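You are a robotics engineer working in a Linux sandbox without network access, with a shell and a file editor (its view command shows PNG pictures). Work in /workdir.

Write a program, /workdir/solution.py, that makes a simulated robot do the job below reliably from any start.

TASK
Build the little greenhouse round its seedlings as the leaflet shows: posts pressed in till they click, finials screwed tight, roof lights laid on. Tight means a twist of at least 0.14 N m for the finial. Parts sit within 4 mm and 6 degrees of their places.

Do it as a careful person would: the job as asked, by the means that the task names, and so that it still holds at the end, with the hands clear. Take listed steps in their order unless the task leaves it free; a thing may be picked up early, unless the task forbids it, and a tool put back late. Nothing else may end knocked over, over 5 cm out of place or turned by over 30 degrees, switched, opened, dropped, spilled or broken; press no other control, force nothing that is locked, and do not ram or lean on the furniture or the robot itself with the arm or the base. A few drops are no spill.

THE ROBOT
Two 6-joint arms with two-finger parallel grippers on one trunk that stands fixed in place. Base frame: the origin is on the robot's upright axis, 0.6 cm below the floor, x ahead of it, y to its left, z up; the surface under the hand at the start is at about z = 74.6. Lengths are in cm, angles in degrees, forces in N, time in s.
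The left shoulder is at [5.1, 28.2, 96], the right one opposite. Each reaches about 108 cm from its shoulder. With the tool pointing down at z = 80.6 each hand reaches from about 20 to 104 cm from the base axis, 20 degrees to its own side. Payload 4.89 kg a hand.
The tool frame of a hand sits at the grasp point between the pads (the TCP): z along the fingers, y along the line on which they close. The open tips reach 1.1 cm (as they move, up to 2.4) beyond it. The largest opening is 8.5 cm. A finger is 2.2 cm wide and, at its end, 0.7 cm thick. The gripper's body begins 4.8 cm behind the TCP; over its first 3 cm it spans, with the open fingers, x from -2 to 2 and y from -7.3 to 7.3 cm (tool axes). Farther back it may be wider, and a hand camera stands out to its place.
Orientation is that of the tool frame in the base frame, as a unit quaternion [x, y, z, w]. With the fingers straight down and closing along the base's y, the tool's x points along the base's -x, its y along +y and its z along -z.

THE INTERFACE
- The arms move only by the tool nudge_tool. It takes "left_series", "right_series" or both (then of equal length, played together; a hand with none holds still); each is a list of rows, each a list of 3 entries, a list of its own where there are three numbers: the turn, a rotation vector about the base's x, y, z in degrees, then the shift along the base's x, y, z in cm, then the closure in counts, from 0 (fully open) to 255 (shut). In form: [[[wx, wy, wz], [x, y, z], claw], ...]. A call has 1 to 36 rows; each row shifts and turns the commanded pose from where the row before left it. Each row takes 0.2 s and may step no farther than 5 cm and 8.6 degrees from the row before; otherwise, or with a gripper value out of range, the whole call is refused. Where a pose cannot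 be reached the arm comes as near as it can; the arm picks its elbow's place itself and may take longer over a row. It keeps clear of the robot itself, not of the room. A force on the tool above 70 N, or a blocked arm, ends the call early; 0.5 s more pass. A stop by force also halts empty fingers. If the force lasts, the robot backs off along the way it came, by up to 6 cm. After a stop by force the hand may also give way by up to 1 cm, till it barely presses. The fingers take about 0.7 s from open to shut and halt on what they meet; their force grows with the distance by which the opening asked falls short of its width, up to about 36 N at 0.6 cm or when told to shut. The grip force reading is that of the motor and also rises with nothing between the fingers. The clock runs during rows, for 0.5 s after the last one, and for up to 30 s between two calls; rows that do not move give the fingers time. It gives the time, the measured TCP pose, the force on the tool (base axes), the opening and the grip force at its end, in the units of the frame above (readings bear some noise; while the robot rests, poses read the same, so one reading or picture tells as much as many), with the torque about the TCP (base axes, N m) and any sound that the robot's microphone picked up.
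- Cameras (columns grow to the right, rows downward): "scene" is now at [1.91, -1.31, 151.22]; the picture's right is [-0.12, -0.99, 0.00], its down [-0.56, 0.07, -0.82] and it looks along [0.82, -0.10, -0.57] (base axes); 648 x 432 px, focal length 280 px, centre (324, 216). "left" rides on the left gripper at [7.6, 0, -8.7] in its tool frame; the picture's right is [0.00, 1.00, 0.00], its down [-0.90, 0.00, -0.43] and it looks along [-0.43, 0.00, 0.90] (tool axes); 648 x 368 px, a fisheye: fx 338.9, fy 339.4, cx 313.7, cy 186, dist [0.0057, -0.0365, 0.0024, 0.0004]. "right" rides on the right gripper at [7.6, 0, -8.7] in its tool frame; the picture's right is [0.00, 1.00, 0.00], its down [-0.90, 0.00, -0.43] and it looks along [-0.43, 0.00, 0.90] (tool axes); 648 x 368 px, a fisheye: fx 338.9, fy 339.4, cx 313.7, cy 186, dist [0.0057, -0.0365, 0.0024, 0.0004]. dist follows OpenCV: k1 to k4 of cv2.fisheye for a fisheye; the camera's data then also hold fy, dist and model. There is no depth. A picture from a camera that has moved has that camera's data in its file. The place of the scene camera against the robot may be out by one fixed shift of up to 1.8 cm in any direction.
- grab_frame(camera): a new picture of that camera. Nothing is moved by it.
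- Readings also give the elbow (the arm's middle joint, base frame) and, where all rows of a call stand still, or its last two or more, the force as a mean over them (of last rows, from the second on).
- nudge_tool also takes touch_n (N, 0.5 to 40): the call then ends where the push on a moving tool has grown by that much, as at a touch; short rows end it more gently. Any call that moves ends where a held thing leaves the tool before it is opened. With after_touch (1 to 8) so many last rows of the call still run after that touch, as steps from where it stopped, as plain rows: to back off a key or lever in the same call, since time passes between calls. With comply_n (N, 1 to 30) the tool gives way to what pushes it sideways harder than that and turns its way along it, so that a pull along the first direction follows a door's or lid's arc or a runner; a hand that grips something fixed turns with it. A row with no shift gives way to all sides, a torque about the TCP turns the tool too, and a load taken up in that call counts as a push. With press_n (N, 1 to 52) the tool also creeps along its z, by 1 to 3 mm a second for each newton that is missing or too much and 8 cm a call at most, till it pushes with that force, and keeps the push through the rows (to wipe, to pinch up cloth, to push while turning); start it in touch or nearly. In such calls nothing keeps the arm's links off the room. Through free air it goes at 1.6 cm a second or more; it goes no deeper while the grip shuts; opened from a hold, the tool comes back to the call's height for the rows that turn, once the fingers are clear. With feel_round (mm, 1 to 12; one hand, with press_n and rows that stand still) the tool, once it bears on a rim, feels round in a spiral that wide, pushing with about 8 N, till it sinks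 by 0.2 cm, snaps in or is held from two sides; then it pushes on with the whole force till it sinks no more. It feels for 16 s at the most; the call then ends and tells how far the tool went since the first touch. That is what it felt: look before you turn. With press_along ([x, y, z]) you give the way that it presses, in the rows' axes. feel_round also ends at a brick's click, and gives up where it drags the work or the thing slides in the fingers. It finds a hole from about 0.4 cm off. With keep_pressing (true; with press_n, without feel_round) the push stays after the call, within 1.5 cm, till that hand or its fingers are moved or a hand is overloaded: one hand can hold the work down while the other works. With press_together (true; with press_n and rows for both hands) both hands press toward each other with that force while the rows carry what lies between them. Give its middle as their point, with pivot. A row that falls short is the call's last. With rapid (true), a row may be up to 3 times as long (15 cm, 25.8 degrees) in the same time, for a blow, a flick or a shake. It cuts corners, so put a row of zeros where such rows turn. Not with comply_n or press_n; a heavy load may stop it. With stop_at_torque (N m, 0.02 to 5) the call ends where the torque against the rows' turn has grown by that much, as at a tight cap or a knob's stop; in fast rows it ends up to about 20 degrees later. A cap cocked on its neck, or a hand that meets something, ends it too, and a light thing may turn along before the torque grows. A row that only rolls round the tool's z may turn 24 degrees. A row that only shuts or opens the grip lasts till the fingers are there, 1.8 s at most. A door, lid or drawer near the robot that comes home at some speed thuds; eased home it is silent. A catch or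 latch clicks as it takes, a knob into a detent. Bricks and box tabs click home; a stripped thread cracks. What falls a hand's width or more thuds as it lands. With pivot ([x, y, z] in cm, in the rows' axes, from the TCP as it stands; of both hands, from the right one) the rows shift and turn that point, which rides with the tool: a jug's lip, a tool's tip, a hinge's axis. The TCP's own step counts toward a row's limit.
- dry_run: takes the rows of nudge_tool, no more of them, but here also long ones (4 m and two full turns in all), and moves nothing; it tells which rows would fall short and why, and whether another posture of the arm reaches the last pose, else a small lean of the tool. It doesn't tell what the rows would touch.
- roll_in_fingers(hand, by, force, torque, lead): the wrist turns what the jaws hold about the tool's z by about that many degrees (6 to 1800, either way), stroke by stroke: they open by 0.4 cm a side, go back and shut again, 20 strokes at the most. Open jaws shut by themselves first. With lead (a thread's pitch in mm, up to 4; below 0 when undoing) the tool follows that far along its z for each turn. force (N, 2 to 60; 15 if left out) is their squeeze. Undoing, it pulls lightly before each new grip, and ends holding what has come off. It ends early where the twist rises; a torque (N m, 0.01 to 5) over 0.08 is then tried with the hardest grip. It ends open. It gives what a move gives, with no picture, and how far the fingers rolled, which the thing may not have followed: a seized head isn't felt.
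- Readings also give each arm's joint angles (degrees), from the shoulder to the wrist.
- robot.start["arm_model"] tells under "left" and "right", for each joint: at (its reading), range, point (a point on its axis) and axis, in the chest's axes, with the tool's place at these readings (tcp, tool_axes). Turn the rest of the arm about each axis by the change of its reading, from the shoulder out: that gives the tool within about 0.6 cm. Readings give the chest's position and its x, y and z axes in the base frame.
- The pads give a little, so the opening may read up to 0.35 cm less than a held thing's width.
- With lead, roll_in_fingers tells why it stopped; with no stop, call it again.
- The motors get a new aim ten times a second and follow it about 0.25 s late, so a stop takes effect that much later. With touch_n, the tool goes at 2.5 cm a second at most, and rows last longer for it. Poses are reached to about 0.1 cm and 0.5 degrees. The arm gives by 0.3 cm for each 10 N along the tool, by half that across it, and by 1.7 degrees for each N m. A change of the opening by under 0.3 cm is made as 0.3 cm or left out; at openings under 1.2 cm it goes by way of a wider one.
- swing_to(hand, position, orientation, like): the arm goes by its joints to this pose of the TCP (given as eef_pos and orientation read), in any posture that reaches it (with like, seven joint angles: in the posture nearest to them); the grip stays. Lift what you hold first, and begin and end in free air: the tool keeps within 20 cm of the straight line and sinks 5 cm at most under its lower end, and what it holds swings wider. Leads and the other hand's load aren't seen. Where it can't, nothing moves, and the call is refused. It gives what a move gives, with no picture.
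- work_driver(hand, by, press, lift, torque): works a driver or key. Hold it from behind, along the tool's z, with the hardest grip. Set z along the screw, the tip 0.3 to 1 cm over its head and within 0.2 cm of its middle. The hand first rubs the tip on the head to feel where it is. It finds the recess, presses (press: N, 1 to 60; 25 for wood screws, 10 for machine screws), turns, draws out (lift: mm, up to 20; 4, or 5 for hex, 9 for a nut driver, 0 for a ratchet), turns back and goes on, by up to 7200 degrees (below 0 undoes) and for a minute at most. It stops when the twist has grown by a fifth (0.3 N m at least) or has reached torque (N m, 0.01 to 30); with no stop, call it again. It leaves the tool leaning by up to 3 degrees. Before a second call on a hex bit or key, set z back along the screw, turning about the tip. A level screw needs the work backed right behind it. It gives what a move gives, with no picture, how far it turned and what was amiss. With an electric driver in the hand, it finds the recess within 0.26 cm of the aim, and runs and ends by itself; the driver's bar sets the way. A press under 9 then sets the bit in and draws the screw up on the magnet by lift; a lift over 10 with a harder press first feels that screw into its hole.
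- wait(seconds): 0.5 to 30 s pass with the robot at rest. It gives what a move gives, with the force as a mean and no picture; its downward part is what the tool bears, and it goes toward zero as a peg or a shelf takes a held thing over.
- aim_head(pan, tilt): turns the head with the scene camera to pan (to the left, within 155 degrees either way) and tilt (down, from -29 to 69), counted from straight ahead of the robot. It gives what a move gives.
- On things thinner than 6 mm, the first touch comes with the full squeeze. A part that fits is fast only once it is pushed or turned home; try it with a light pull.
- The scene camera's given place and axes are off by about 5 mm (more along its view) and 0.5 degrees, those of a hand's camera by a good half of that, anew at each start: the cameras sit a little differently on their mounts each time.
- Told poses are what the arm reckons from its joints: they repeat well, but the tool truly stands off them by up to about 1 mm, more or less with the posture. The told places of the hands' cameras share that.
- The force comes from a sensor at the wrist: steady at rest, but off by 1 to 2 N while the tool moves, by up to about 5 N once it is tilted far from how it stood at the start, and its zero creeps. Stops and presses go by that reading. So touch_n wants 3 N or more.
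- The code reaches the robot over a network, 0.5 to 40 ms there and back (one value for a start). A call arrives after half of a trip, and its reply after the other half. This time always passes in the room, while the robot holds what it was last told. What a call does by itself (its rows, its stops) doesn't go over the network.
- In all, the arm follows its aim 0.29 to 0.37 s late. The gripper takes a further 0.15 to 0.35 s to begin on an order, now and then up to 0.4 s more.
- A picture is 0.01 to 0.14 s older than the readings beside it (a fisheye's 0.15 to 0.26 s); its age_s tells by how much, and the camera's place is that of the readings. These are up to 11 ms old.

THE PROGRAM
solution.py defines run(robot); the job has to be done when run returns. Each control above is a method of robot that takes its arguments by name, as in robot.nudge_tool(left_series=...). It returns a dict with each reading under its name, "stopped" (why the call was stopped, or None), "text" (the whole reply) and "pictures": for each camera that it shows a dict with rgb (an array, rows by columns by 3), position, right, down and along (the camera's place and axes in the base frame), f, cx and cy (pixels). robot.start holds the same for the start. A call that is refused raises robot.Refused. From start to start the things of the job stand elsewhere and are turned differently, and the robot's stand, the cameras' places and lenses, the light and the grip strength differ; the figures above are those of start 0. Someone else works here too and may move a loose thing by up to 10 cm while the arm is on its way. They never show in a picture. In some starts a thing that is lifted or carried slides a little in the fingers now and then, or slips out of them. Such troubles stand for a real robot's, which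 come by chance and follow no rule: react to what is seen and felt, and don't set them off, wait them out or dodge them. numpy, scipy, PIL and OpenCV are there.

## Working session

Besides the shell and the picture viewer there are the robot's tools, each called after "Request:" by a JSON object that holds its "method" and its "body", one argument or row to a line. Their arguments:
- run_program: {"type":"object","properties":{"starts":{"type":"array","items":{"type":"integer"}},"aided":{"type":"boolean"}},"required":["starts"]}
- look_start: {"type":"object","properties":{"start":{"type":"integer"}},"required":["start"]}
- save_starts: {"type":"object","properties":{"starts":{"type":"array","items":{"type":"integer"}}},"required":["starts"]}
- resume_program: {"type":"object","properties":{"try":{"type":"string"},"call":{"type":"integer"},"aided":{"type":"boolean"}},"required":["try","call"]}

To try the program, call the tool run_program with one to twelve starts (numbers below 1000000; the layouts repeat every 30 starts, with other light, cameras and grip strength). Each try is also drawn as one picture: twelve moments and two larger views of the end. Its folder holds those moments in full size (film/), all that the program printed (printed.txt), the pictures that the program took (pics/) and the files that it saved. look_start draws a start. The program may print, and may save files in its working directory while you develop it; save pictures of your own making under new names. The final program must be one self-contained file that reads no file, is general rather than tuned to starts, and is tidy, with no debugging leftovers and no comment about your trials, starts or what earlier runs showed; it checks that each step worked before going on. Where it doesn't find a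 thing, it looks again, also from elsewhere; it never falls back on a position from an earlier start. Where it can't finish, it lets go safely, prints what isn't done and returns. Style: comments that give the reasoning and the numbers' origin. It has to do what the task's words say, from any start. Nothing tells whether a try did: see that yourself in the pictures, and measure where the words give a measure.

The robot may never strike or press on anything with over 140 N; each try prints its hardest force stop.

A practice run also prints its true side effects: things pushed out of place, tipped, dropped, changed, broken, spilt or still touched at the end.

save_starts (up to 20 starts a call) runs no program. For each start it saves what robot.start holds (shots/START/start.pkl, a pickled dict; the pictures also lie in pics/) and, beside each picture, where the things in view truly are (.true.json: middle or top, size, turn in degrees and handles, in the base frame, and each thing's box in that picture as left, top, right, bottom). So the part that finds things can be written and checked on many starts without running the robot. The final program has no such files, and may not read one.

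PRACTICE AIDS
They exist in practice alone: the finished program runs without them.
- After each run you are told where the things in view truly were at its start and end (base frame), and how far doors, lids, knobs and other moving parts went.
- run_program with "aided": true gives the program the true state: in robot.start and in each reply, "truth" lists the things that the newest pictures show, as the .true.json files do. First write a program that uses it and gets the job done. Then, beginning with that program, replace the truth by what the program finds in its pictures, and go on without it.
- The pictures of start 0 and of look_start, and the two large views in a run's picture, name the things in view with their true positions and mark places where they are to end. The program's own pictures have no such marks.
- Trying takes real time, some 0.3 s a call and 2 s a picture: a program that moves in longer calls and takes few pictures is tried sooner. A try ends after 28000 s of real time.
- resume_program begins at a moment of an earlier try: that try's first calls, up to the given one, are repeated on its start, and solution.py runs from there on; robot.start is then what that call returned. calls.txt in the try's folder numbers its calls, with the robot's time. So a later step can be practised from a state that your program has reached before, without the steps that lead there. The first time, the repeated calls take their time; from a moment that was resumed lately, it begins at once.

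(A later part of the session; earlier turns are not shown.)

View /workdir/view/m.png

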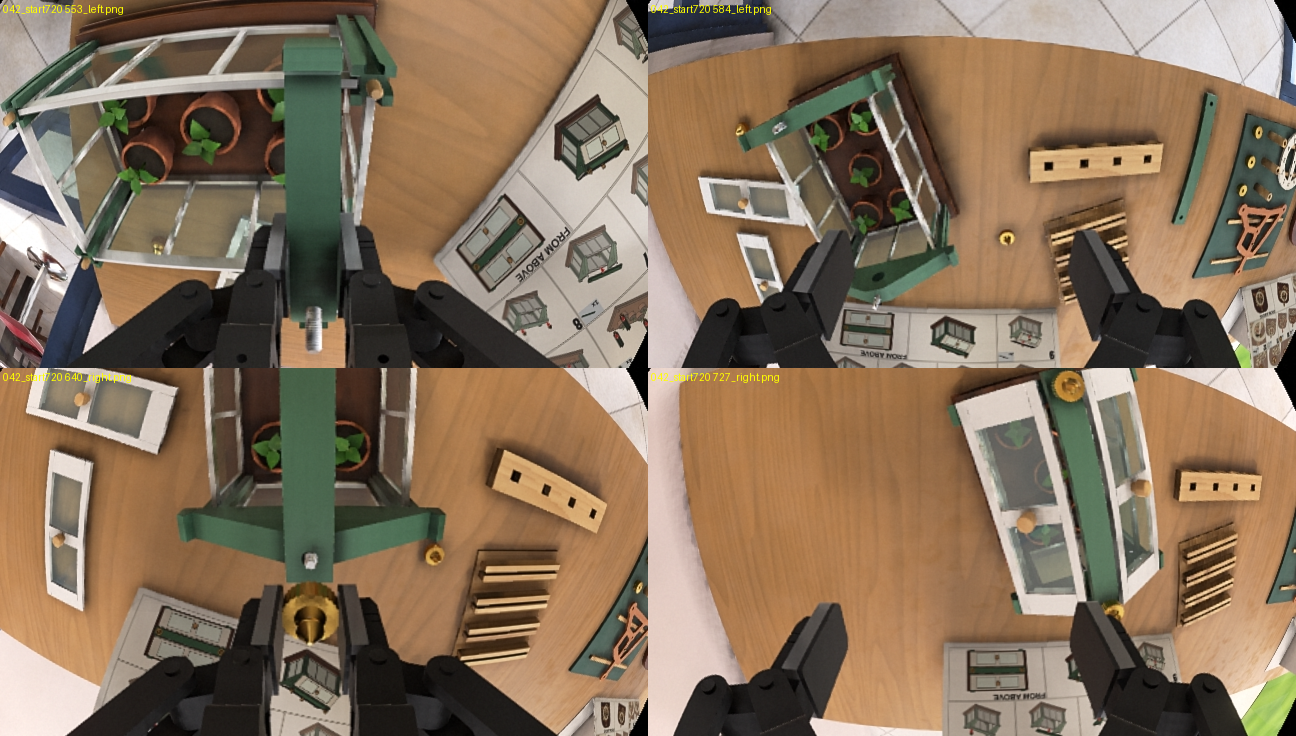

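Request:
{"method": "run_program", "body": {
  "starts": [730,731,732,733,734,735,736,737,738,739]
}}

```text
start 730: the program ran to its end; ended at 1341 s after 589 calls; force stops 0; side effects: none; picture: runs/043_start730/film.png
truly, at the start (base frame, cm): greenhouse plinth middle [80.3, -13.9, 75.9], turned -98.0 degrees; potted seedling middle [63.8, -34.6, 77.8], turned -177.0 degrees; potted seedling middle [95.1, -13.0, 77.8], turned -81.0 degrees; potted seedling middle [73.0, -60.9, 77.8], turned 58.0 degrees; potted seedling middle [72.3, -39.9, 77.8], turned 107.0 degrees; potted seedling middle [67.6, -51.3, 77.8], turned 117.0 degrees; long pane middle [99.0, 6.9, 80.2], turned -98.0 degrees; short pane middle [90.1, 8.2, 80.2], turned -98.0 degrees; long pane middle [94.5, 7.6, 80.2], turned -98.0 degrees; short pane middle [85.6, 8.8, 80.2], turned -98.0 degrees; gable middle [64.4, 6.3, 78.0], turned 22.0 degrees; roof light middle [82.0, -45.0, 76.1], turned -93.0 degrees; gable middle [72.8, 12.2, 78.0], turned -2.0 degrees; roof light middle [94.4, -47.9, 76.1], turned -98.0 degrees; ridge beam middle [62.8, -18.5, 75.2], turned -100.0 degrees; corner post middle [78.6, 23.4, 81.3], turned -91.0 degrees
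truly, at the end (base frame, cm): greenhouse plinth middle [70.7, -12.1, 75.9], turned -97.0 degrees; potted seedling middle [67.3, -17.7, 79.0], turned -168.0 degrees; potted seedling middle [68.7, -5.7, 79.0], turned 42.0 degrees; potted seedling middle [70.7, -12.1, 79.0], turned 95.0 degrees; potted seedling middle [72.8, -18.4, 79.0], turned 86.0 degrees; potted seedling middle [74.2, -6.5, 79.0], turned 170.0 degrees; long pane middle [64.5, -11.2, 82.0], turned -97.0 degrees; short pane middle [69.5, -21.7, 82.0], turned -7.0 degrees; long pane middle [77.0, -12.8, 82.0], turned -97.0 degrees; short pane middle [71.9, -2.4, 82.0], turned 173.0 degrees; gable middle [72.0, -2.3, 90.4], turned 83.0 degrees; roof light middle [65.9, -11.4, 90.6], turned -97.0 degrees; gable middle [69.6, -21.8, 90.4], turned -97.0 degrees; roof light middle [75.7, -12.8, 90.6], turned -97.0 degrees; ridge beam middle [70.7, -12.1, 92.4], turned -97.0 degrees; corner post middle [65.7, -1.5, 81.9], turned -97.0 degrees
the pot is not where it was; trying again
The greenhouse is built.

start 731: the program ran to its end; ended at 1498 s after 673 calls; force stops 0; side effects: none; picture: runs/043_start731/film.png
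truly, at the start (base frame, cm): greenhouse plinth middle [92.7, -2.6, 75.2], turned 93.0 degrees; potted seedling middle [68.9, -24.7, 77.1], turned -177.0 degrees; potted seedling middle [76.9, 3.7, 77.1], turned 40.0 degrees; potted seedling middle [66.5, -31.4, 77.1], turned 180.0 degrees; potted seedling middle [77.8, -36.6, 77.1], turned -41.0 degrees; potted seedling middle [72.8, -17.6, 77.1], turned -118.0 degrees; long pane middle [98.0, 26.8, 79.5], turned -96.0 degrees; short pane middle [89.0, 27.8, 79.5], turned -96.0 degrees; long pane middle [93.5, 27.3, 79.5], turned -96.0 degrees; short pane middle [84.5, 28.3, 79.5], turned -96.0 degrees; gable middle [65.3, 30.9, 77.3], turned -12.0 degrees; roof light middle [86.2, -30.1, 75.4], turned -91.0 degrees; gable middle [71.9, 31.6, 77.3], turned -3.0 degrees; roof light middle [102.5, -28.2, 75.4], turned -102.0 degrees; ridge beam middle [68.3, 9.2, 74.5], turned 102.0 degrees; corner post middle [77.5, 37.2, 80.6], turned -89.0 degrees
truly, at the end (base frame, cm): greenhouse plinth middle [77.7, 3.1, 75.2], turned 77.0 degrees; potted seedling middle [73.7, -2.2, 78.3], turned 169.0 degrees; potted seedling middle [76.3, 9.5, 78.3], turned 140.0 degrees; potted seedling middle [81.8, 8.2, 78.3], turned -148.0 degrees; potted seedling middle [79.1, -3.5, 78.3], turned -85.0 degrees; potted seedling middle [77.7, 3.1, 78.3], turned -116.0 degrees; long pane middle [71.6, 4.5, 81.3], turned -103.0 degrees; short pane middle [75.5, -6.4, 81.3], turned 167.0 degrees; long pane middle [83.9, 1.7, 81.3], turned -103.0 degrees; short pane middle [79.9, 12.6, 81.3], turned 167.0 degrees; gable middle [75.5, -6.5, 89.7], turned -103.0 degrees; roof light middle [72.9, 4.1, 89.8], turned -103.0 degrees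; gable middle [80.0, 12.6, 89.7], turned -104.0 degrees; roof light middle [82.6, 2.0, 89.8], turned -103.0 degrees; ridge beam middle [77.8, 3.0, 91.6], turned -103.0 degrees; corner post middle [81.6, -7.9, 81.2], turned 167.0 degrees
the plinth does not slide; trying again
the pot has slipped out; trying again
the post does not click; trying again
the long pane has slipped out; trying again
The greenhouse is built.

start 732: the program ran to its end; ended at 1289 s after 590 calls; force stops 0; side effects: none; picture: runs/043_start732/film.png
truly, at the start (base frame, cm): greenhouse plinth middle [82.0, 2.1, 76.1], turned -175.0 degrees; potted seedling middle [71.8, -25.6, 78.0], turned 34.0 degrees; potted seedling middle [93.5, -17.1, 78.0], turned -71.0 degrees; potted seedling middle [69.6, -50.0, 78.0], turned 75.0 degrees; potted seedling middle [80.8, -11.7, 78.0], turned 52.0 degrees; potted seedling middle [64.4, -23.6, 78.0], turned -10.0 degrees; long pane middle [96.8, 22.1, 80.4], turned -97.0 degrees; short pane middle [87.9, 23.2, 80.4], turned -97.0 degrees; long pane middle [92.4, 22.7, 80.4], turned -97.0 degrees; short pane middle [83.4, 23.8, 80.4], turned -97.0 degrees; gable middle [64.6, 14.9, 78.2], turned 4.0 degrees; roof light middle [83.8, -33.4, 76.3], turned -96.0 degrees; gable middle [69.1, 23.1, 78.2], turned 11.0 degrees; roof light middle [96.3, -33.3, 76.3], turned -99.0 degrees; ridge beam middle [66.7, -7.0, 75.4], turned -86.0 degrees; corner post middle [75.5, 34.9, 81.5], turned -88.0 degrees
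truly, at the end (base frame, cm): greenhouse plinth middle [71.9, 2.0, 76.1], turned -175.0 degrees; potted seedling middle [66.2, -1.3, 79.2], turned 53.0 degrees; potted seedling middle [77.7, 5.2, 79.2], turned -22.0 degrees; potted seedling middle [78.1, -0.3, 79.2], turned 94.0 degrees; potted seedling middle [65.8, 4.2, 79.2], turned -19.0 degrees; long pane middle [71.4, 8.2, 82.2], turned 5.0 degrees; short pane middle [81.7, 2.8, 82.2], turned -85.0 degrees; long pane middle [72.4, -4.3, 82.2], turned 5.0 degrees; short pane middle [62.2, 1.2, 82.2], turned -85.0 degrees; gable middle [62.1, 1.1, 90.6], turned 5.0 degrees; roof light middle [71.7, 6.9, 90.7], turned 5.0 degrees; gable middle [81.7, 2.8, 90.6], turned 4.0 degrees; roof light middle [72.4, -3.0, 90.7], turned -175.0 degrees; ridge beam middle [72.0, 2.0, 92.5], turned -175.0 degrees; corner post middle [62.7, -5.1, 82.1], turned -175.0 degrees; corner post middle [61.6, 7.5, 82.1], turned -85.0 degrees
the short pane is not where it was; trying again
the roof light is not where it was; trying again
The greenhouse is built.

start 733: the program ran to its end; ended at 1253 s after 552 calls; force stops 0; side effects: none; picture: runs/043_start733/film.png
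truly, at the start (base frame, cm): greenhouse plinth middle [82.8, -14.2, 75.3], turned -4.0 degrees; potted seedling middle [80.6, -33.3, 77.2], turned 127.0 degrees; potted seedling middle [66.0, -35.6, 77.2], turned -40.0 degrees; potted seedling middle [69.8, -53.1, 77.2], turned -9.0 degrees; potted seedling middle [58.3, -38.0, 77.2], turned 12.0 degrees; potted seedling middle [66.1, -44.8, 77.2], turned 132.0 degrees; long pane middle [98.7, 11.9, 79.6], turned -91.0 degrees; short pane middle [89.7, 12.2, 79.6], turned -91.0 degrees; long pane middle [94.2, 12.0, 79.6], turned -91.0 degrees; short pane middle [85.2, 12.3, 79.6], turned -91.0 degrees; gable middle [73.0, 13.9, 77.3], turned 171.0 degrees; roof light middle [77.8, -48.9, 75.5], turned 83.0 degrees; gable middle [87.1, 28.0, 77.3], turned 94.0 degrees; roof light middle [95.0, -49.7, 75.5], turned 27.0 degrees; ridge beam middle [61.4, -13.5, 74.6], turned -100.0 degrees; corner post middle [78.4, 15.7, 80.7], turned -95.0 degrees
truly, at the end (base frame, cm): greenhouse plinth middle [78.9, -16.1, 75.3], turned -18.0 degrees; potted seedling middle [78.9, -16.1, 78.4], turned 138.0 degrees; potted seedling middle [83.7, -20.7, 78.4], turned -114.0 degrees; potted seedling middle [74.1, -11.7, 78.4], turned -10.0 degrees; potted seedling middle [85.5, -15.3, 78.4], turned 39.0 degrees; potted seedling middle [72.2, -16.9, 78.4], turned 25.0 degrees; long pane middle [80.9, -10.2, 81.4], turned -18.0 degrees; short pane middle [69.6, -13.1, 81.4], turned -108.0 degrees; long pane middle [76.9, -22.1, 81.4], turned -18.0 degrees; short pane middle [88.2, -19.1, 81.4], turned -108.0 degrees; gable middle [88.2, -19.1, 89.8], turned 162.0 degrees; roof light middle [77.4, -20.8, 89.9], turned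 162.0 degrees; gable middle [69.6, -13.0, 89.8], turned -19.0 degrees; roof light middle [80.3, -11.3, 89.9], turned 162.0 degrees; ridge beam middle [78.9, -16.1, 91.7], turned -18.0 degrees; corner post middle [71.5, -7.1, 81.3], turned -107.0 degrees
the pot is not where it was; trying again
The greenhouse is built.

start 734: the program ran to its end; ended at 506 s after 311 calls; force stops 0; side effects: none; picture: runs/043_start734/film.png
truly, at the start (base frame, cm): greenhouse plinth middle [80.1, 5.1, 74.6], turned 110.0 degrees; potted seedling middle [74.6, -14.6, 76.5], turned -178.0 degrees; potted seedling middle [68.7, -19.7, 76.5], turned 10.0 degrees; potted seedling middle [68.0, -28.6, 76.5], turned -15.0 degrees; potted seedling middle [67.6, -43.2, 76.5], turned 177.0 degrees; potted seedling middle [92.8, -14.4, 76.5], turned -93.0 degrees; long pane middle [95.4, 33.1, 78.9], turned -88.0 degrees; short pane middle [86.4, 32.7, 78.9], turned -88.0 degrees; long pane middle [90.9, 32.9, 78.9], turned -88.0 degrees; short pane middle [81.9, 32.5, 78.9], turned -88.0 degrees; gable middle [60.8, 42.0, 76.7], turned -1.0 degrees; roof light middle [83.6, -23.6, 74.8], turned -82.0 degrees; gable middle [65.7, 30.9, 76.7], turned 7.0 degrees; roof light middle [95.3, -29.6, 74.8], turned 92.0 degrees; ridge beam middle [63.6, 4.6, 73.9], turned -78.0 degrees; corner post middle [74.9, 40.1, 80.0], turned -87.0 degrees
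truly, at the end (base frame, cm): greenhouse plinth middle [80.2, 5.0, 74.6], turned 110.0 degrees; potted seedling middle [80.7, 11.6, 77.7], turned -143.0 degrees; potted seedling middle [79.7, -1.7, 77.7], turned 28.0 degrees; potted seedling middle [80.2, 5.1, 77.7], turned 7.0 degrees; potted seedling middle [84.9, 0.4, 77.7], turned -179.0 degrees; potted seedling middle [75.5, 9.6, 77.7], turned -103.0 degrees; long pane middle [95.5, 34.1, 78.9], turned -88.0 degrees; short pane middle [86.3, 32.7, 78.9], turned -88.0 degrees; long pane middle [86.1, 7.2, 80.7], turned -70.0 degrees; short pane middle [81.9, 32.5, 78.9], turned -88.0 degrees; gable middle [60.8, 42.0, 76.7], turned -1.0 degrees; roof light middle [83.6, -23.6, 74.8], turned -82.0 degrees; gable middle [65.7, 30.9, 76.7], turned 7.0 degrees; roof light middle [95.3, -29.6, 74.8], turned 92.0 degrees; ridge beam middle [63.6, 4.6, 73.9], turned -78.0 degrees; corner post middle [89.5, -2.0, 80.6], turned 110.0 degrees
the pot is not where it was; trying again
the long pane has slipped out; trying again
the long pane cannot be brought to its place; trying again
the long pane cannot be brought to its place; trying again
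the long pane cannot be brought to its place; trying again
the long pane cannot be brought to its place; trying again
the long pane cannot be brought to its place; trying again
the long pane cannot be brought to its place; trying again
the long pane cannot be brought to its place; giving up
Not finished, since the long pane cannot be brought to its place. Still to be fitted: 1 x long pane, 2 x short pane, 2 x gable, 1 x beam, 2 x finial, 2 x roof light.

start 735: the program ran to its end; ended at 1292 s after 583 calls; force stops 0; side effects: none; picture: runs/043_start735/film.png
truly, at the start (base frame, cm): greenhouse plinth middle [87.0, -7.1, 76.1], turned -177.0 degrees; potted seedling middle [102.0, -49.2, 78.0], turned -2.0 degrees; potted seedling middle [75.0, -31.6, 78.0], turned -59.0 degrees; potted seedling middle [84.2, -55.8, 78.0], turned 101.0 degrees; potted seedling middle [78.2, -23.2, 78.0], turned 165.0 degrees; potted seedling middle [75.8, -52.8, 78.0], turned -65.0 degrees; long pane middle [96.1, 20.9, 80.5], turned -88.0 degrees; short pane middle [87.1, 20.5, 80.5], turned -88.0 degrees; long pane middle [91.6, 20.7, 80.5], turned -88.0 degrees; short pane middle [82.6, 20.3, 80.5], turned -88.0 degrees; gable middle [65.5, 15.0, 78.2], turned 3.0 degrees; roof light middle [85.2, -40.3, 76.3], turned -79.0 degrees; gable middle [70.1, 19.7, 78.2], turned 3.0 degrees; roof light middle [100.3, -31.4, 76.3], turned -82.0 degrees; ridge beam middle [64.4, -13.9, 75.4], turned -80.0 degrees; corner post middle [74.5, 25.6, 81.5], turned -84.0 degrees
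truly, at the end (base frame, cm): greenhouse plinth middle [72.7, -5.3, 76.1], turned -177.0 degrees; potted seedling middle [78.6, -2.2, 79.2], turned 61.0 degrees; potted seedling middle [66.6, -2.9, 79.2], turned -114.0 degrees; potted seedling middle [79.0, -7.7, 79.2], turned 149.0 degrees; potted seedling middle [67.0, -8.4, 79.2], turned 165.0 degrees; potted seedling middle [72.8, -5.2, 79.2], turned -31.0 degrees; long pane middle [72.3, 1.0, 82.3], turned 3.0 degrees; short pane middle [62.9, -5.8, 82.3], turned -87.0 degrees; long pane middle [73.1, -11.6, 82.3], turned 3.0 degrees; short pane middle [82.5, -4.7, 82.3], turned -87.0 degrees; gable middle [82.5, -4.6, 90.6], turned 3.0 degrees; roof light middle [72.9, -10.2, 90.8], turned 3.0 degrees; gable middle [63.0, -5.8, 90.6], turned 3.0 degrees; roof light middle [72.4, -0.3, 90.8], turned 3.0 degrees; ridge beam middle [72.7, -5.3, 92.6], turned -177.0 degrees; corner post middle [62.6, 0.4, 82.2], turned -86.0 degrees
the beam has slipped out; trying again
The greenhouse is built.

start 736: the program ran to its end; ended at 1177 s after 509 calls; force stops 0; side effects: none; picture: runs/043_start736/film.png
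truly, at the start (base frame, cm): greenhouse plinth middle [80.6, 12.5, 75.5], turned -82.0 degrees; potted seedling middle [97.6, 4.3, 77.4], turned 14.0 degrees; potted seedling middle [76.0, -10.0, 77.4], turned 147.0 degrees; potted seedling middle [69.7, -23.4, 77.4], turned -24.0 degrees; potted seedling middle [82.3, -39.8, 77.4], turned 68.0 degrees; potted seedling middle [66.8, -12.9, 77.4], turned -50.0 degrees; long pane middle [94.6, 36.2, 79.8], turned -88.0 degrees; short pane middle [85.6, 35.8, 79.8], turned -88.0 degrees; long pane middle [90.1, 36.0, 79.8], turned -88.0 degrees; short pane middle [81.1, 35.6, 79.8], turned -88.0 degrees; gable middle [61.9, 41.3, 77.6], turned 9.0 degrees; roof light middle [87.4, -19.4, 75.7], turned -87.0 degrees; gable middle [66.9, 37.2, 77.6], turned 6.0 degrees; roof light middle [106.0, -16.3, 75.7], turned -167.0 degrees; ridge beam middle [63.3, 9.9, 74.8], turned 86.0 degrees; corner post middle [71.0, 45.0, 80.9], turned -79.0 degrees
truly, at the end (base frame, cm): greenhouse plinth middle [80.5, 12.5, 75.5], turned -82.0 degrees; potted seedling middle [76.9, 18.1, 78.6], turned 26.0 degrees; potted seedling middle [84.2, 6.9, 78.6], turned 154.0 degrees; potted seedling middle [78.4, 6.3, 78.6], turned -127.0 degrees; potted seedling middle [82.4, 18.8, 78.6], turned 121.0 degrees; potted seedling middle [80.5, 12.5, 78.6], turned -27.0 degrees; long pane middle [74.3, 11.6, 81.6], turned -82.0 degrees; short pane middle [79.1, 22.3, 81.6], turned -172.0 degrees; long pane middle [86.8, 13.5, 81.6], turned -82.0 degrees; short pane middle [81.8, 2.8, 81.6], turned 8.0 degrees; gable middle [81.8, 2.8, 90.0], turned 98.0 degrees; roof light middle [85.4, 13.2, 90.2], turned -82.0 degrees; gable middle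 [79.2, 22.2, 90.0], turned -82.0 degrees; roof light middle [75.6, 11.9, 90.2], turned -82.0 degrees; ridge beam middle [80.5, 12.5, 92.0], turned 97.0 degrees; corner post middle [75.6, 2.0, 81.5], turned -172.0 degrees
the pot is not where it was; trying again
the post has slipped out; trying again
The greenhouse is built.

start 737: the program ran to its end; ended at 1286 s after 559 calls; force stops 0; side effects: none; picture: runs/043_start737/film.png
truly, at the start (base frame, cm): greenhouse plinth middle [86.5, -23.3, 75.2], turned -114.0 degrees; potted seedling middle [68.1, -50.7, 77.1], turned -26.0 degrees; potted seedling middle [70.3, -60.4, 77.1], turned -167.0 degrees; potted seedling middle [68.9, -42.8, 77.1], turned 100.0 degrees; potted seedling middle [59.9, -22.0, 77.1], turned -83.0 degrees; potted seedling middle [63.0, -62.0, 77.1], turned -36.0 degrees; long pane middle [99.1, 2.8, 79.5], turned -97.0 degrees; short pane middle [90.2, 3.8, 79.5], turned -97.0 degrees; long pane middle [94.7, 3.3, 79.5], turned -97.0 degrees; short pane middle [85.7, 4.4, 79.5], turned -97.0 degrees; gable middle [81.4, 20.8, 77.2], turned -91.0 degrees; roof light middle [81.2, -51.3, 75.4], turned -93.0 degrees; gable middle [71.0, -1.6, 77.2], turned -3.0 degrees; roof light middle [95.4, -60.4, 75.4], turned 62.0 degrees; ridge beam middle [65.1, -20.4, 74.5], turned -93.0 degrees; corner post middle [78.5, 14.1, 80.6], turned -98.0 degrees
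truly, at the end (base frame, cm): greenhouse plinth middle [80.7, -19.0, 75.2], turned -40.0 degrees; potted seedling middle [78.0, -13.0, 78.3], turned -21.0 degrees; potted seedling middle [80.6, -19.0, 78.3], turned -133.0 degrees; potted seedling middle [74.3, -17.2, 78.3], turned 135.0 degrees; potted seedling middle [83.5, -24.9, 78.3], turned -16.0 degrees; potted seedling middle [87.1, -20.7, 78.3], turned -1.0 degrees; long pane middle [76.6, -23.8, 81.3], turned 140.0 degrees; short pane middle [73.2, -12.7, 81.3], turned 50.0 degrees; long pane middle [84.7, -14.1, 81.3], turned 140.0 degrees; short pane middle [88.2, -25.3, 81.3], turned -130.0 degrees; gable middle [73.2, -12.7, 89.6], turned -41.0 degrees; roof light middle [83.9, -15.2, 89.8], turned -40.0 degrees; gable middle [88.2, -25.3, 89.6], turned -40.0 degrees; roof light middle [77.7, -22.9, 89.8], turned -40.0 degrees; ridge beam middle [80.7, -18.9, 91.6], turned 140.0 degrees; corner post middle [69.1, -17.5, 81.2], turned -130.0 degrees
The greenhouse is built.

start 738: the program ran to its end; ended at 1175 s after 523 calls; force stops 0; side effects: none; picture: runs/043_start738/film.png
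truly, at the start (base frame, cm): greenhouse plinth middle [81.7, -10.8, 74.3], turned -82.0 degrees; potted seedling middle [100.0, -33.4, 76.2], turned -70.0 degrees; potted seedling middle [96.8, -20.8, 76.2], turned 61.0 degrees; potted seedling middle [76.3, -29.8, 76.2], turned -93.0 degrees; potted seedling middle [76.9, -42.0, 76.2], turned -21.0 degrees; potted seedling middle [66.6, -33.0, 76.2], turned -70.0 degrees; long pane middle [98.4, 20.2, 78.6], turned -96.0 degrees; short pane middle [89.5, 21.1, 78.6], turned -96.0 degrees; long pane middle [93.9, 20.6, 78.6], turned -96.0 degrees; short pane middle [85.0, 21.5, 78.6], turned -96.0 degrees; gable middle [65.1, 17.7, 76.4], turned -12.0 degrees; roof light middle [85.0, -40.2, 74.5], turned -88.0 degrees; gable middle [71.0, 19.4, 76.4], turned 3.0 degrees; roof light middle [98.4, -54.1, 74.5], turned 92.0 degrees; ridge beam middle [67.8, -17.4, 73.6], turned -91.0 degrees; corner post middle [76.2, 23.2, 79.7], turned -85.0 degrees
truly, at the end (base frame, cm): greenhouse plinth middle [71.8, -8.9, 74.3], turned -82.0 degrees; potted seedling middle [68.1, -3.4, 77.4], turned 88.0 degrees; potted seedling middle [73.7, -2.5, 77.4], turned 84.0 degrees; potted seedling middle [71.9, -8.9, 77.4], turned -69.0 degrees; potted seedling middle [75.4, -14.5, 77.4], turned -29.0 degrees; potted seedling middle [69.9, -15.3, 77.4], turned -47.0 degrees; long pane middle [65.6, -9.8, 80.4], turned -82.0 degrees; short pane middle [73.2, -18.7, 80.4], turned 8.0 degrees; long pane middle [78.0, -8.0, 80.4], turned -82.0 degrees; short pane middle [70.4, 0.7, 80.4], turned 8.0 degrees; gable middle [73.2, -18.6, 88.8], turned -82.0 degrees; roof light middle [76.7, -8.3, 88.9], turned -82.0 degrees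; gable middle [70.4, 0.7, 88.8], turned -82.0 degrees; roof light middle [66.9, -9.7, 88.9], turned -82.0 degrees; ridge beam middle [71.7, -8.9, 90.7], turned -82.0 degrees; corner post middle [64.2, -0.1, 80.3], turned -82.0 degrees
The greenhouse is built.

start 739: the program ran to its end; ended at 1302 s after 581 calls; force stops 0; side effects: none; picture: runs/043_start739/film.png
truly, at the start (base frame, cm): greenhouse plinth middle [86.5, -3.0, 74.7], turned 18.0 degrees; potted seedling middle [69.3, -23.5, 76.6], turned 98.0 degrees; potted seedling middle [77.9, -32.4, 76.6], turned -56.0 degrees; potted seedling middle [66.4, -31.1, 76.6], turned 44.0 degrees; potted seedling middle [88.4, -44.9, 76.6], turned -106.0 degrees; potted seedling middle [75.0, -41.4, 76.6], turned -98.0 degrees; long pane middle [98.0, 29.8, 79.0], turned -95.0 degrees; short pane middle [89.1, 30.6, 79.0], turned -95.0 degrees; long pane middle [93.6, 30.2, 79.0], turned -95.0 degrees; short pane middle [84.6, 31.0, 79.0], turned -95.0 degrees; gable middle [66.6, 19.7, 76.8], turned -8.0 degrees; roof light middle [88.0, -29.5, 74.9], turned -87.0 degrees; gable middle [71.2, 27.3, 76.8], turned 3.0 degrees; roof light middle [101.2, -28.7, 74.9], turned -73.0 degrees; ridge beam middle [67.1, -4.9, 74.0], turned -85.0 degrees; corner post middle [76.1, 37.2, 80.1], turned -90.0 degrees
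truly, at the end (base frame, cm): greenhouse plinth middle [76.8, 1.4, 74.7], turned 48.0 degrees; potted seedling middle [78.8, 7.8, 77.8], turned -154.0 degrees; potted seedling middle [76.9, 1.4, 77.8], turned -39.0 degrees; potted seedling middle [82.7, 3.9, 77.8], turned 104.0 degrees; potted seedling middle [70.7, -1.1, 77.8], turned -117.0 degrees; potted seedling middle [74.9, -4.9, 77.8], turned -34.0 degrees; long pane middle [72.1, 5.6, 80.8], turned 48.0 degrees; short pane middle [70.2, -5.8, 80.8], turned -42.0 degrees; long pane middle [81.4, -2.9, 80.8], turned 48.0 degrees; short pane middle [83.4, 8.7, 80.8], turned -43.0 degrees; gable middle [83.3, 8.7, 89.2], turned -133.0 degrees; roof light middle [80.5, -1.9, 89.3], turned -132.0 degrees; gable middle [70.2, -5.9, 89.2], turned 47.0 degrees; roof light middle [73.1, 4.7, 89.3], turned 48.0 degrees; ridge beam middle [76.9, 1.4, 91.1], turned -132.0 degrees; corner post middle [78.7, 12.9, 80.7], turned 138.0 degrees
the pot has slipped out; trying again
the short pane has slipped out; trying again
The greenhouse is built.
```

```bash
cd /workdir && ls runs/043_start734/pics | grep png | tail -50 | tr '\n' ' '; cat src/60_plan.py
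```

```text
157_right.png 159_right.png 167_right.png 171_left.png 173_left.png 180_left.png 185_left.png 194_left.png 196_left.png 202_left.png 207_left.png 216_left.png 218_left.png 224_left.png 229_left.png 238_left.png 240_left.png 247_left.png 251_left.png 263_left.png 265_left.png 272_left.png 276_left.png 289_left.png 291_left.png 293_left.png 303_left.png 305_left.png 307_left.png 309_left.png 311_left.png 313_left.png 315_left.png 318_left.png 320_left.png 322_left.png 324_left.png 326_left.png 328_left.png 330_left.png 332_left.png 334_left.png 336_left.png 339_left.png 341_left.png 343_left.png 345_left.png 347_left.png 349_left.png 351_left.png 
# ---------------------------------------------------------------- planning

class Grasp:
    """The tool's pose against a part, the part's width there, and whether it can be fitted when so held."""

    def __init__(self, T, width, tilt, builds):
        self.T, self.width, self.tilt, self.builds = T, width, tilt, builds


def pinches(low, bite, spots, tilts=(0, 10, 20, 30), rest=np.eye(4), builds=True):
    """Grasps from above, for a part that has the pose `rest` on the table.

    low:   the height that the finger tips go down to.
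    bite:  how far above the tips it is pinched.
    spots: where it can be pinched: x, y, the side that the camera is on, and its width there.
    tilts: how far the hand may lean toward that side.
    """
    grasps = []
    for (x, y, yaw, width), tilt in itertools.product(spots, tilts):
        T, tip = upright(x, y, 0, yaw + 180) @ pose(turn=(0, -tilt, 0)) @ DOWN, tip_reach(width)
        # As the hand leans, a shallow pinch moves toward the pads' lower corner.
        T[:2, 3] -= T[:2, :3] @ (max(0, 1.1 - bite) * np.clip(tilt / 30, -1, 1), 0, tip - bite)
        T[2, 3] = low + abs(T[2, :3]) @ (1.1, 0, tip)
        grasps.append(Grasp(inv(rest) @ T, width, tilt, builds))
    return grasps


class Handling:
    """How a kind of part is held.

    folds: how many turns about its upright leave it looking the same.
    entry: how far it slides down into its place.
    """

    def __init__(self, folds, entry, grasps):
        self.entry, self.grasps, self.rests = entry, grasps, []
        self.turns = np.array([upright(yaw=360 * k / folds) for k in range(folds)])

    def lying(self, rest, lows, width, builds, along=(0,)):
        """Adds how it lies when toppled, top toward -x. The hand leans that way to take it, and the
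        other way to stand it up; held otherwise, it can only be laid down elsewhere."""
        self.rests = [upright(yaw=yaw) @ rest for yaw in range(0, 360, 45)]
        self.grasps += pinches(lows[0], 0.55, [(0, 0, 0, width)], (-40, -50), rest, builds)
        for low, x in itertools.product(lows, along):
            self.grasps += pinches(low, 0.55, [(x, 0, yaw, width) for yaw in (0, 180)], (0, 20, 40), rest, False)
        return self


# Long parts are pinched off their middle, so that the camera, 7.7 cm to the side, sees one end go in.
FAR = (0, 10, 20, 30, 40, 50)           # leaning brings the wrist nearer
ENDWAYS = (0, -10, -18, -25, 10)        # leaning further the other way would hide that end
HANDLING = {
    'plinth': Handling(2, 0, pinches(1.5, 0.5, [(6, 0, yaw, 2) for yaw in (0, 180)] + [
        (9.6, y, yaw, 3.6) for y in (-2.8, 2.8) for yaw in (90, 270)], (0, 10, 20))),
    'pot': Handling(24, 1.2, pinches(2.2, 1.2, [(0, 0, 0, 4.22)], FAR)).lying(
        pose((3.45, 0, 1.47), (0, -79, 0)), (1.4, 2.55), 4.22, True),     # 2.55 clears the plinth
    'post': Handling(4, 1.2, pinches(7, 1.5, [(0, 0, 0, 1.8)])).lying(
        pose((8, 0, 0.9), (0, -90, 0)), (0.3, 1.15), 1.8, True, (-1.4, 0.8, 3, 5.2, 7.4)),
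    'long pane': Handling(2, 10, pinches(7, 1.5, [(5.75, 0, 0, 0.4)], ENDWAYS)),
    'short pane': Handling(2, 10, pinches(7, 1.5, [(2.25, 0, 0, 0.4)], ENDWAYS)),
    'gable': Handling(2, 0.8, pinches(1.4, 1.4, [(1.5, 0, 0, 1.8)])
                      + pinches(1.95, 1.2, [(1.5, 0, 0, 1.8)])).lying(      # 1.95 clears the post rack
        pose((6.35, 0, 0.9), (0, -90, 0)) @ upright(yaw=90), (0.2,), 0.6, False),     # by its stud
    'beam': Handling(2, 1.9, pinches(0.15, 0.4, [(3.2, 0, 0, 2.4)]) + pinches(
        0.3, 0.4, [(x, 0, 0, 2.4) for x in (-10, -6.5, -3.2, 0, 6.5, 10)], (0, 20), builds=False)),
    # A finial is screwed about the tool's axis, so that has to be its own.
    'finial': Handling(24, 0.9, pinches(0.15, 0.45, [(0, 0, 0, 2.2)], FAR[:1])
                       + pinches(0.15, 0.45, [(0, 0, 0, 2.2)], FAR[1:], builds=False)).lying(
        pose((0.67, 0, 1.61), (0, -123, 0)), (0.3, 0.75), 2.2, False),     # 0.75 clears the plinth's foot
    'roof light': Handling(2, 1.2, pinches(1.38, 0.65, [(0, 0, yaw, 1.47) for yaw in range(0, 180, 30)], FAR)),
    # Not a part, but the spot on one where the tips of the shut fingers are set to drag it.
    'spot': Handling(24, 0, pinches(0.2, 0, [(0, 0, 0, 0)], FAR)),
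}
# So near the table the hand can't turn a finial all the way up, but let go at 30 degrees it rights itself.
HANDLING['finial'].rests += [upright(yaw=yaw) @ pose((0, 0, 1), (0, -30, 0)) for yaw in range(0, 360, 45)]
SLOPE = pose((0, 4.38, EAVES + 2.86), (-30, 0, 0)) @ upright(z=-0.6)
# The leaflet's steps: the kind of part, and its places on the plinth.
STEPS = {
    'pot': [upright(x, y, DECK - 1.2) for x, y in SEATS],
    'post': [upright(x, y, DECK) for x, y in SOCKETS],
    'long pane': [upright(0, 6.3 * i, DECK) for i in BOTH],
    'short pane': [upright(9.8 * i, 0, DECK, 90) for i in BOTH],
    'gable': [upright(9.8 * i, 0, EAVES, 90) for i in BOTH],
    'beam': [upright(0, 0, RIDGE)],
    'finial': [upright(9.8 * i, 0, RIDGE + 1) for i in BOTH],
    'roof light': [SLOPE, upright(yaw=180) @ SLOPE],
}
APPROACH = 4.5      # from this far above a grasp the open fingers are clear of any part


def elbow_room(scene, side, wrist):
    """The gap between these wrist joints and the other hand, or the wall at the table's right end."""
    return np.minimum(off_other_hand(side, wrist) - 4, apply(inv(scene.table.T), wrist)[..., 1].min(-1) - 6)


def dipped(kind, shift, rise):
    """A pane shifted along its length, with its hind corner raised."""
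    half = SHAPES[kind].corners[:, 0].max()
    return pose((half + shift, 0, 0), (0, np.degrees(rise / (2 * half)), 0)) @ upright(-half)


def efforts(scene, kind, poses, building=False, spare=0.2):
    """How awkward it is to hold a part at each of these poses, by pose, arm, grasp and turn of the
    part; inf where the arm is too short, or would meet the wall or the other hand."""
    handling = HANDLING[kind]
    poses = np.asarray(poses)[:, None] @ handling.turns
    result = np.full((len(poses), 2, len(handling.grasps), len(handling.turns)), np.inf, np.float32)
    for g, grasp in enumerate(handling.grasps):
        if building and not grasp.builds:
            continue
        T = raised(poses @ grasp.T, max(APPROACH, handling.entry + 2) if building else APPROACH)
        tilt = np.degrees(np.arccos(np.clip(-T[..., 2, 2], -1, 1)))
        for a, side in enumerate(SIDES.values()):
            stretch, roll, wrist = posture(side, T)
            if building and 'pane' in kind:     # it goes in askew, and may have pivoted in the fingers
                askew = raised(poses @ dipped(kind, 0, 1.2) @ grasp.T, handling.entry + 0.3)
                stretch = np.maximum(stretch, posture(side, askew)[0])
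            cost = (tilt / 25) ** 2 + abs(grasp.tilt) / 40 + abs(roll) / 300 + 1.5 * ramp(stretch, 76, 80) ** 2
            cost += not grasp.builds
            cost[(stretch > FULL_STRETCH - spare) | (abs(roll) > 160) | (tilt > 51)
                 | (elbow_room(scene, side, wrist) < 0)] = np.inf
            result[:, a, g] = cost
    return result


def crowding(things, side, place, grasp, slack):
    """The cost of having little room round the hand; inf if it would touch."""
    table, *rest = things
    T, points = place @ grasp.T, gripper_points(grasp.width, grasp.width and grasp.width + 2 * slack)
    gap = room_round(rest, side, T, points)
    return np.inf if gap < 0.12 or room_round([table], side, T, points) < 0.1 else 3 * ramp(gap, 1.2, 0) ** 2


def cheapest(costs, extra, most=400):
    """The index with the least cost + extra(index), and that sum. Extras are dear, so few are asked for."""
    best = None, np.inf
    for flat in np.argsort(costs, axis=None)[:most]:
        index = np.unravel_index(flat, np.shape(costs))
        if costs[index] >= best[1]:
            break
        best = min(best, (index, costs[index] + extra(*index)), key=lambda b: b[1])
    return best


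def best_turn(scene, part, T, costs, a, g, slack=0.7):
    """Which turn of a part at T suits arm a and grasp g best, given the efforts, and at what cost."""
    handling, things, side = HANDLING[part.kind], scene.others(part), list(SIDES.values())[a]
    return cheapest(costs[a, g], lambda t: crowding(things, side, T @ handling.turns[t], handling.grasps[g], slack))


class Carry:
    """The best arm and grasp to bring a part from one pose to another; cost is inf if there is none.
    A slide keeps the part's ends as they are, where a carry may swap them."""

    def __init__(self, scene, part, start, end, building=False, slide=False, busy=None):
        handling = HANDLING[part.kind]
        costs = [efforts(scene, part.kind, [start])[0], efforts(scene, part.kind, [end], building)[0]]
        if slide:
            costs = [sum(costs) / 2] * 2
        chosen = {}

        def extra(a, g):
            take = best_turn(scene, part, start, costs[0], a, g)
            put = take if slide else best_turn(scene, part, end, costs[1], a, g, 0.5)
            chosen[a, g] = take[0], put[0]
            return take[1] + put[1] - least[a, g]

        least = costs[0].min(-1) + costs[1].min(-1)
        # Changing arms takes time, and what has been tried already may fail in the same way again.
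        dislike = [[0.7 * (name != busy) + part.tried.count((a, g)) for g in range(len(handling.grasps))]
                   for a, name in enumerate(SIDES)]
        self.choice, self.cost = cheapest(least + dislike, extra)
        if self.choice:
            self.arm, self.grasp = list(SIDES)[self.choice[0]], handling.grasps[self.choice[1]]
            self.take_turn, self.put_turn = (handling.turns[t] for t in chosen[self.choice])


def footprint(scene, things, move=np.eye(4)):
    """Points round the things, just above the table, after this move."""
    points = np.vstack([apply(move @ t.T, t.shape.rim) for t in things])
    points[:, 2] = scene.level + 0.1
    return points


def in_the_way(scene, thing, goal):
    """What a thing would meet if it slid to the goal, or leave without room for the fingers, and the
    points that it sweeps."""
    start, turn = thing.T, yaw_of(inv(thing.T) @ goal)
    moves = [pose(share * (goal - start)[:3, 3]) @ start @ upright(yaw=share * turn) @ inv(start)
             for share in np.linspace(0, 1, 9)]
    swept = [footprint(scene, family(thing, scene.things), move) for move in moves]
    met = []
    for other in scene.others(thing, scene.table):
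        before, least, after = (sideways_gap(other, points) for points in (swept[0], np.vstack(swept), swept[-1]))
        loose = other.kind in STEPS and not other.parent
        # The emptied post rack may stand too close to the pane rack, and may then be nudged a little.
        margin = -1.5 if other.kind == 'post rack' and thing.kind == 'pane rack' else 1
        if least < min(margin, before - 0.05) or loose and after < min(3.2, before - 0.05):
            met.append(other)
    return met, np.vstack(swept)


def sideways_gap(thing, points):
    """The least distance, seen from above, between a thing and the points."""
    hull = ConvexHull(apply(thing.T, thing.shape.corners)[:, :2], qhull_options='QJ').equations
    return (points[:, :2] @ hull[:, :2].T + hull[:, 2]).max(1).min()


def in_its_turn(scene, kind, site):
    """The scene as it will be when the last part of this kind is fitted to the plinth at that site."""
    kinds = list(STEPS)[:list(STEPS).index(kind) + 1]
    future = scene.without(*[t for t in scene.things if t.kind in kinds[:-1]])
    future.things += [Thing(fitted, site @ place) for fitted in kinds for place in STEPS[fitted]]
    return future


def spare_place(scene, part, site, places, avoid):
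    """A free place on the table, off the points to avoid, that a part can be brought to and from
    which it can go on to one of these places on the plinth at that site."""
    handling, racked = HANDLING[part.kind], part.kind in RACKED
    standing = [upright(yaw=yaw) for yaw in range(0, 360 // len(handling.turns), 30)]
    spots = np.array([scene.table.T @ upright(x, y) @ rest for x in np.arange(4, 42, 2) for y in np.arange(10, 116, 2)
                      for rest in standing * (not racked) + handling.rests * bool(racked or part.toppled)])
    if not len(spots):
        return None
    others = scene.others(part, scene.table)

    def room(T):
        stand_in = Thing(part.kind, T)
        foot = footprint(scene, [stand_in])
        near = [t for t in others if norm((t.middle - stand_in.middle)[:2]) < t.shape.radius + part.shape.radius + 4]
        gap = min([sideways_gap(stand_in, avoid)] + [sideways_gap(t, foot) for t in near])
        return np.inf if gap < 2.5 else 2 * ramp(gap, 5, 2.5)

    spots = spots[[scene.on_table(apply(T, part.shape.corners), 2.5).all() and norm((T - part.T)[:2, 3]) > 1
                   for T in spots]]
    turned = efforts(scene, part.kind, spots)
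    there = turned.min(-1)
    here = efforts(scene, part.kind, [part.T])[0]
    now = np.reshape([best_turn(scene, part, part.T, here, a, g)[1] for a, g in np.ndindex(there[0].shape)], (2, -1))
    later = efforts(scene, part.kind, site @ np.array(places), building=True).min((0, -1))
    if part.toppled and not racked:     # it may have to be stood up on the table before it can go on
        later = np.minimum(later, [20 if grasp.tilt <= -40 else np.inf for grasp in handling.grasps])
    costs = (now + there).min((1, 2)) + (there + later).min((1, 2))
    legs = (now, scene), (later, in_its_turn(scene, part.kind, site))

    def extra(i):
        cost = room(spots[i]) - costs[i]
        for other_end, then in legs:
            if cost < np.inf:
                cost += cheapest(other_end + there[i], lambda a, g: best_turn(
                    then, part, spots[i], turned[i], a, g)[1] - there[i, a, g])[1]
        return cost

    index, _ = cheapest(costs + norm(spots[:, :2, 3] - part.T[:2, 3], axis=1) / 30, extra, 4000)
    return index and spots[index]


def first_to_move(scene, part):
    """The part itself, unless a loose neighbour leaves no room to take it."""
    foot = footprint(scene, [part])
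    near = [t for t in scene.others(part) if t.kind in STEPS and not t.parent and sideways_gap(t, foot) < 5]
    near.sort(key=lambda t: sideways_gap(t, foot))
    if Carry(scene.without(*near), part, part.T, part.T).cost == np.inf:
        return part
    return next((t for t in [part, *near] if Carry(scene, t, t.T, t.T).cost < np.inf), part)


def drag_for(scene, part):
    """The arm, and its first and last pose, to drag a lying part by its top to where it can be taken."""
    rest, above = scene.without(part), part.middle + (0, 0, 20)
    top = upright(*above[:2], above[2] - min(20, *cast([part], above, np.array([[0, 0, -1]]))[0]))
    along = unit(part.T[:3, 2] * (1, 1, 0))
    ways = np.array([apply(upright(yaw=yaw), far * along) for yaw in range(0, 360, 15) for far in (4, 7, 10, 13)])

    def extra(i):
        feet = np.vstack([footprint(scene, [part], pose(shift)) for shift in np.linspace(0, ways[i], 7)])
        squeeze = max(0, 0.3 - min(sideways_gap(t, feet) for t in rest.things[1:]))
        if squeeze >= 1.5 or not scene.on_table(feet, 2).all():
            return np.inf
        end = pose(ways[i]) @ part.T
        return 10 * squeeze + Carry(scene, part, end, end).cost

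    index, _ = cheapest(norm(ways, axis=1) / 3, extra)
    carry = index and Carry(rest, Thing('spot', top, shape=part.shape), top, pose(ways[index]) @ top, slide=True)
    if carry and carry.choice:
        start = top @ carry.take_turn @ carry.grasp.T
        return carry.arm, start, pose(ways[index]) @ start


def bed_down(scene, part):
    """A part that is measured as nearly standing or lying on the table does so exactly."""
    handling, corners = HANDLING[part.kind], part.shape.corners
    if part.kind == 'post' and part.toppled:    # its outline hardly tells its roll, but it rests on a face
        part.T = part.T @ upright(yaw=np.degrees(np.arctan2(part.T[2, 1], part.T[2, 0])))
    rests = [upright(z=-corners[:, 2].min()), *handling.rests[:1]]
    rest = max((T @ turn for T in rests for turn in handling.turns), key=lambda T: T[2, :3] @ part.T[2, :3])
    turn = Rotation.align_vectors([(0, 0, 1)], [part.T[:3, :3] @ rest[2, :3]])[0].as_rotvec(degrees=True)
    T = pose((*part.middle[:2], scene.level + apply(rest, part.shape.middle)[2]), turn) @ pose(-part.middle) @ part.T
    if norm(apply(T - part.T, corners), axis=1).mean() < 0.65:
        part.T = T


def tell_ends(scene, part, views):
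    """Outlines tell neither the ends of a lying post apart, nor a lying finial from a standing one.
    The post's pale tenon does, and so does the finial's dark bore."""
    def light(T, points, facing=(1, 0, 0)):
        weights = [max(0.01, unit(apply(inv(T), view.T[:3, 3])) @ facing) ** 2 for view in views]
        return np.average([np.median(view.colours(apply(T, points))[:, 0]) for view in views], weights=weights)

    if part.kind == 'post' and part.toppled:
        tenon, beside = (list(itertools.product([0.6], (-y, y), (-0.5, -0.9))) for y in (0.4, 0.9))
        swapped = part.T @ pose((0, 0, 10), (180, 0, 0))
        part.T = max(part.T, swapped, key=lambda T: light(T, tenon) - light(T, beside) / 2)
    if part.kind == 'finial':
        knurl = apply(part.T, (0, 0, 0.8))
        poses = [upright(*knurl[:2], scene.level, yaw) @ HANDLING['finial'].rests[0] for yaw in range(0, 360, 5)]
        bores = [light(T, [(0, 0, 0)], (0, 0, -1)) for T in poses]
        log('ends', min(bores), 5 * np.argmin(bores))  # dev
        if min(bores) < 3.85:       # brass doesn't get darker than 4.1, even in shade
            part.T = poses[np.argmin(bores)]
            scene.follow(part, views, (0.15, 0.15, 0, 0, 0, 8), pose(knurl))


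def pivoted(pane, view, pads):
    """The pose of a held pane that may have pivoted between the pads. Seen edge-on it is a pale stripe,
    which ends at its lower corner; an outline would be caught by the bright pin on the post behind."""
    angles, corner = np.arange(-15, 15, 0.1), (pane.shape.corners[:, 0].max(), 0, 0)
    poses = [pads @ pose(turn=(0, angle, 0)) @ inv(pads) @ pane.T for angle in angles]
    pixels = view.project(np.array([apply(T, corner) for T in poses]))
    pale = ndimage.map_coordinates(likeness(view, 'paper')[..., 0], pixels.T[::-1], order=1)
    end = max(0, np.argmax(np.cumsum(pale - 0.5)) - 2)      # blur lengthens the stripe by half a pixel
    hidden = apply(inv(poses[end]), view.T[:3, 3])[0] < corner[0] + 0.7      # by the upper corner
    log('pivot', angles[end], hidden)  # dev
    return pane.T if hidden and angles[end] > 0 else poses[end]


def shifts(T, xs, ys, yaws):
    """Poses round this one, and the cost of moving a thing so far."""
    grid = np.array(list(itertools.product(xs, ys, yaws)))
    poses = np.array([upright(x, y) @ T @ upright(yaw=yaw) for x, y, yaw in grid])
    return poses, norm(grid[:, :2], axis=1) / 3 + abs(grid[:, 2]) / 20 + 2 * grid.any(1)


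def best_shift(scene, thing, handle, poses, costs, serves=lambda: True):
    """The best of these poses that a thing can be slid to by its handle, once loose parts are cleared."""
    def extra(i):
        start, cost = thing.T, 0
        if not np.allclose(poses[i], start):
            met, swept = in_the_way(scene, thing, poses[i])
            if not scene.on_table(swept, 1.5).all() or any(t.parent or t.kind not in STEPS for t in met):
                return np.inf
            cost = 4 * len(met) + 6 * max(0, 1 - sideways_gap(scene.all('post rack')[0], swept))
            cost += Carry(scene, handle, handle.T, poses[i] @ inv(start) @ handle.T, slide=True).cost / 3
        thing.T = poses[i]
        good = cost < np.inf and serves()
        thing.T = start
        return cost if good else np.inf

    index, _ = cheapest(costs, extra, 3000)
    return index and poses[index]


def building_site(scene, plinth):
    """Where the plinth has to stand for the arms to reach every place on it, with a little to spare."""
    sites, costs = shifts(plinth.T, range(-26, 4, 2), range(-10, 26, 2), range(-75, 91, 15))
    for kind, places in STEPS.items():
        parts = [t.T for t in scene.all(kind)]
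        take = efforts(scene, kind, parts, spare=0.8).min(-1)
        if kind == 'long pane':
            if not np.isfinite(take).any((1, 2)).all():
                # Their rack will be turned toward the left arm, and sweeps a circle as it goes.
                rack = inv(sites) @ scene.all('pane rack')[0].T[:, 3]
                costs = costs + 8 * (norm(np.maximum(abs(rack[:, :2]) - (11.8, 8.3), 0), axis=1) < 12.8)
            take = np.array([[0], [200]])
        elif kind in ('post', 'short pane'):
            take = np.minimum(take, 200).mean(0)
        else:
            take = np.minimum(take, 4).mean(0)  # these can be stood on the table to change hands
        for place in places[:1] if kind == 'pot' else places:
            put = efforts(scene, kind, sites @ place, building=True, spare=1.1).min(-1)
            costs = costs + (take + put).min((1, 2)) / 2
    return best_shift(scene, plinth, plinth, sites, costs)


def rack_site(scene, handle, home, panes, places, last):
    """Where the pane rack has to be slid, by the pane that serves as its handle, for one of the panes to
    get to the first of the places. Before the last pane leaves it, it has to be back about at `home`."""
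    rack, kind = handle.parent, panes[0].kind
    sites, costs = shifts(home, range(-8, 5), (-6, -4, -2, -1, 0, 1, 2), range(-80, 81, 10))
    sites, costs = np.array([rack.T, *sites]), np.array([-1, *costs])
    off = inv(home) @ sites
    # The 5 cm and 30 degrees that it may end out of place, less what a slide may miss by.
    costs[(norm(off[:, :2, 3], axis=1) > 3.2) | (off[:, 0, 0] < np.cos(np.radians(21)))] += np.inf if last else 3
    takes = [efforts(scene, kind, sites @ pane.local, spare=1.1).min(-1) for pane in panes]
    for take, pane in zip(takes, panes):
        take[0] = efforts(scene, kind, [pane.T]).min(-1)    # where it stands, nothing needs to be spared
    puts = efforts(scene, kind, places, building=True).min(-1)
    jobs = np.array([[(take + put).min((1, 2)) for take in takes] for put in puts])
    costs += np.where(jobs[0].min(0) < np.inf, np.minimum(jobs, 25).mean((0, 1)), np.inf)
    return best_shift(scene, rack, handle, sites, costs, lambda: any(
        Carry(scene, pane, pane.T, places[0], building=True).cost < np.inf for pane in panes))
```

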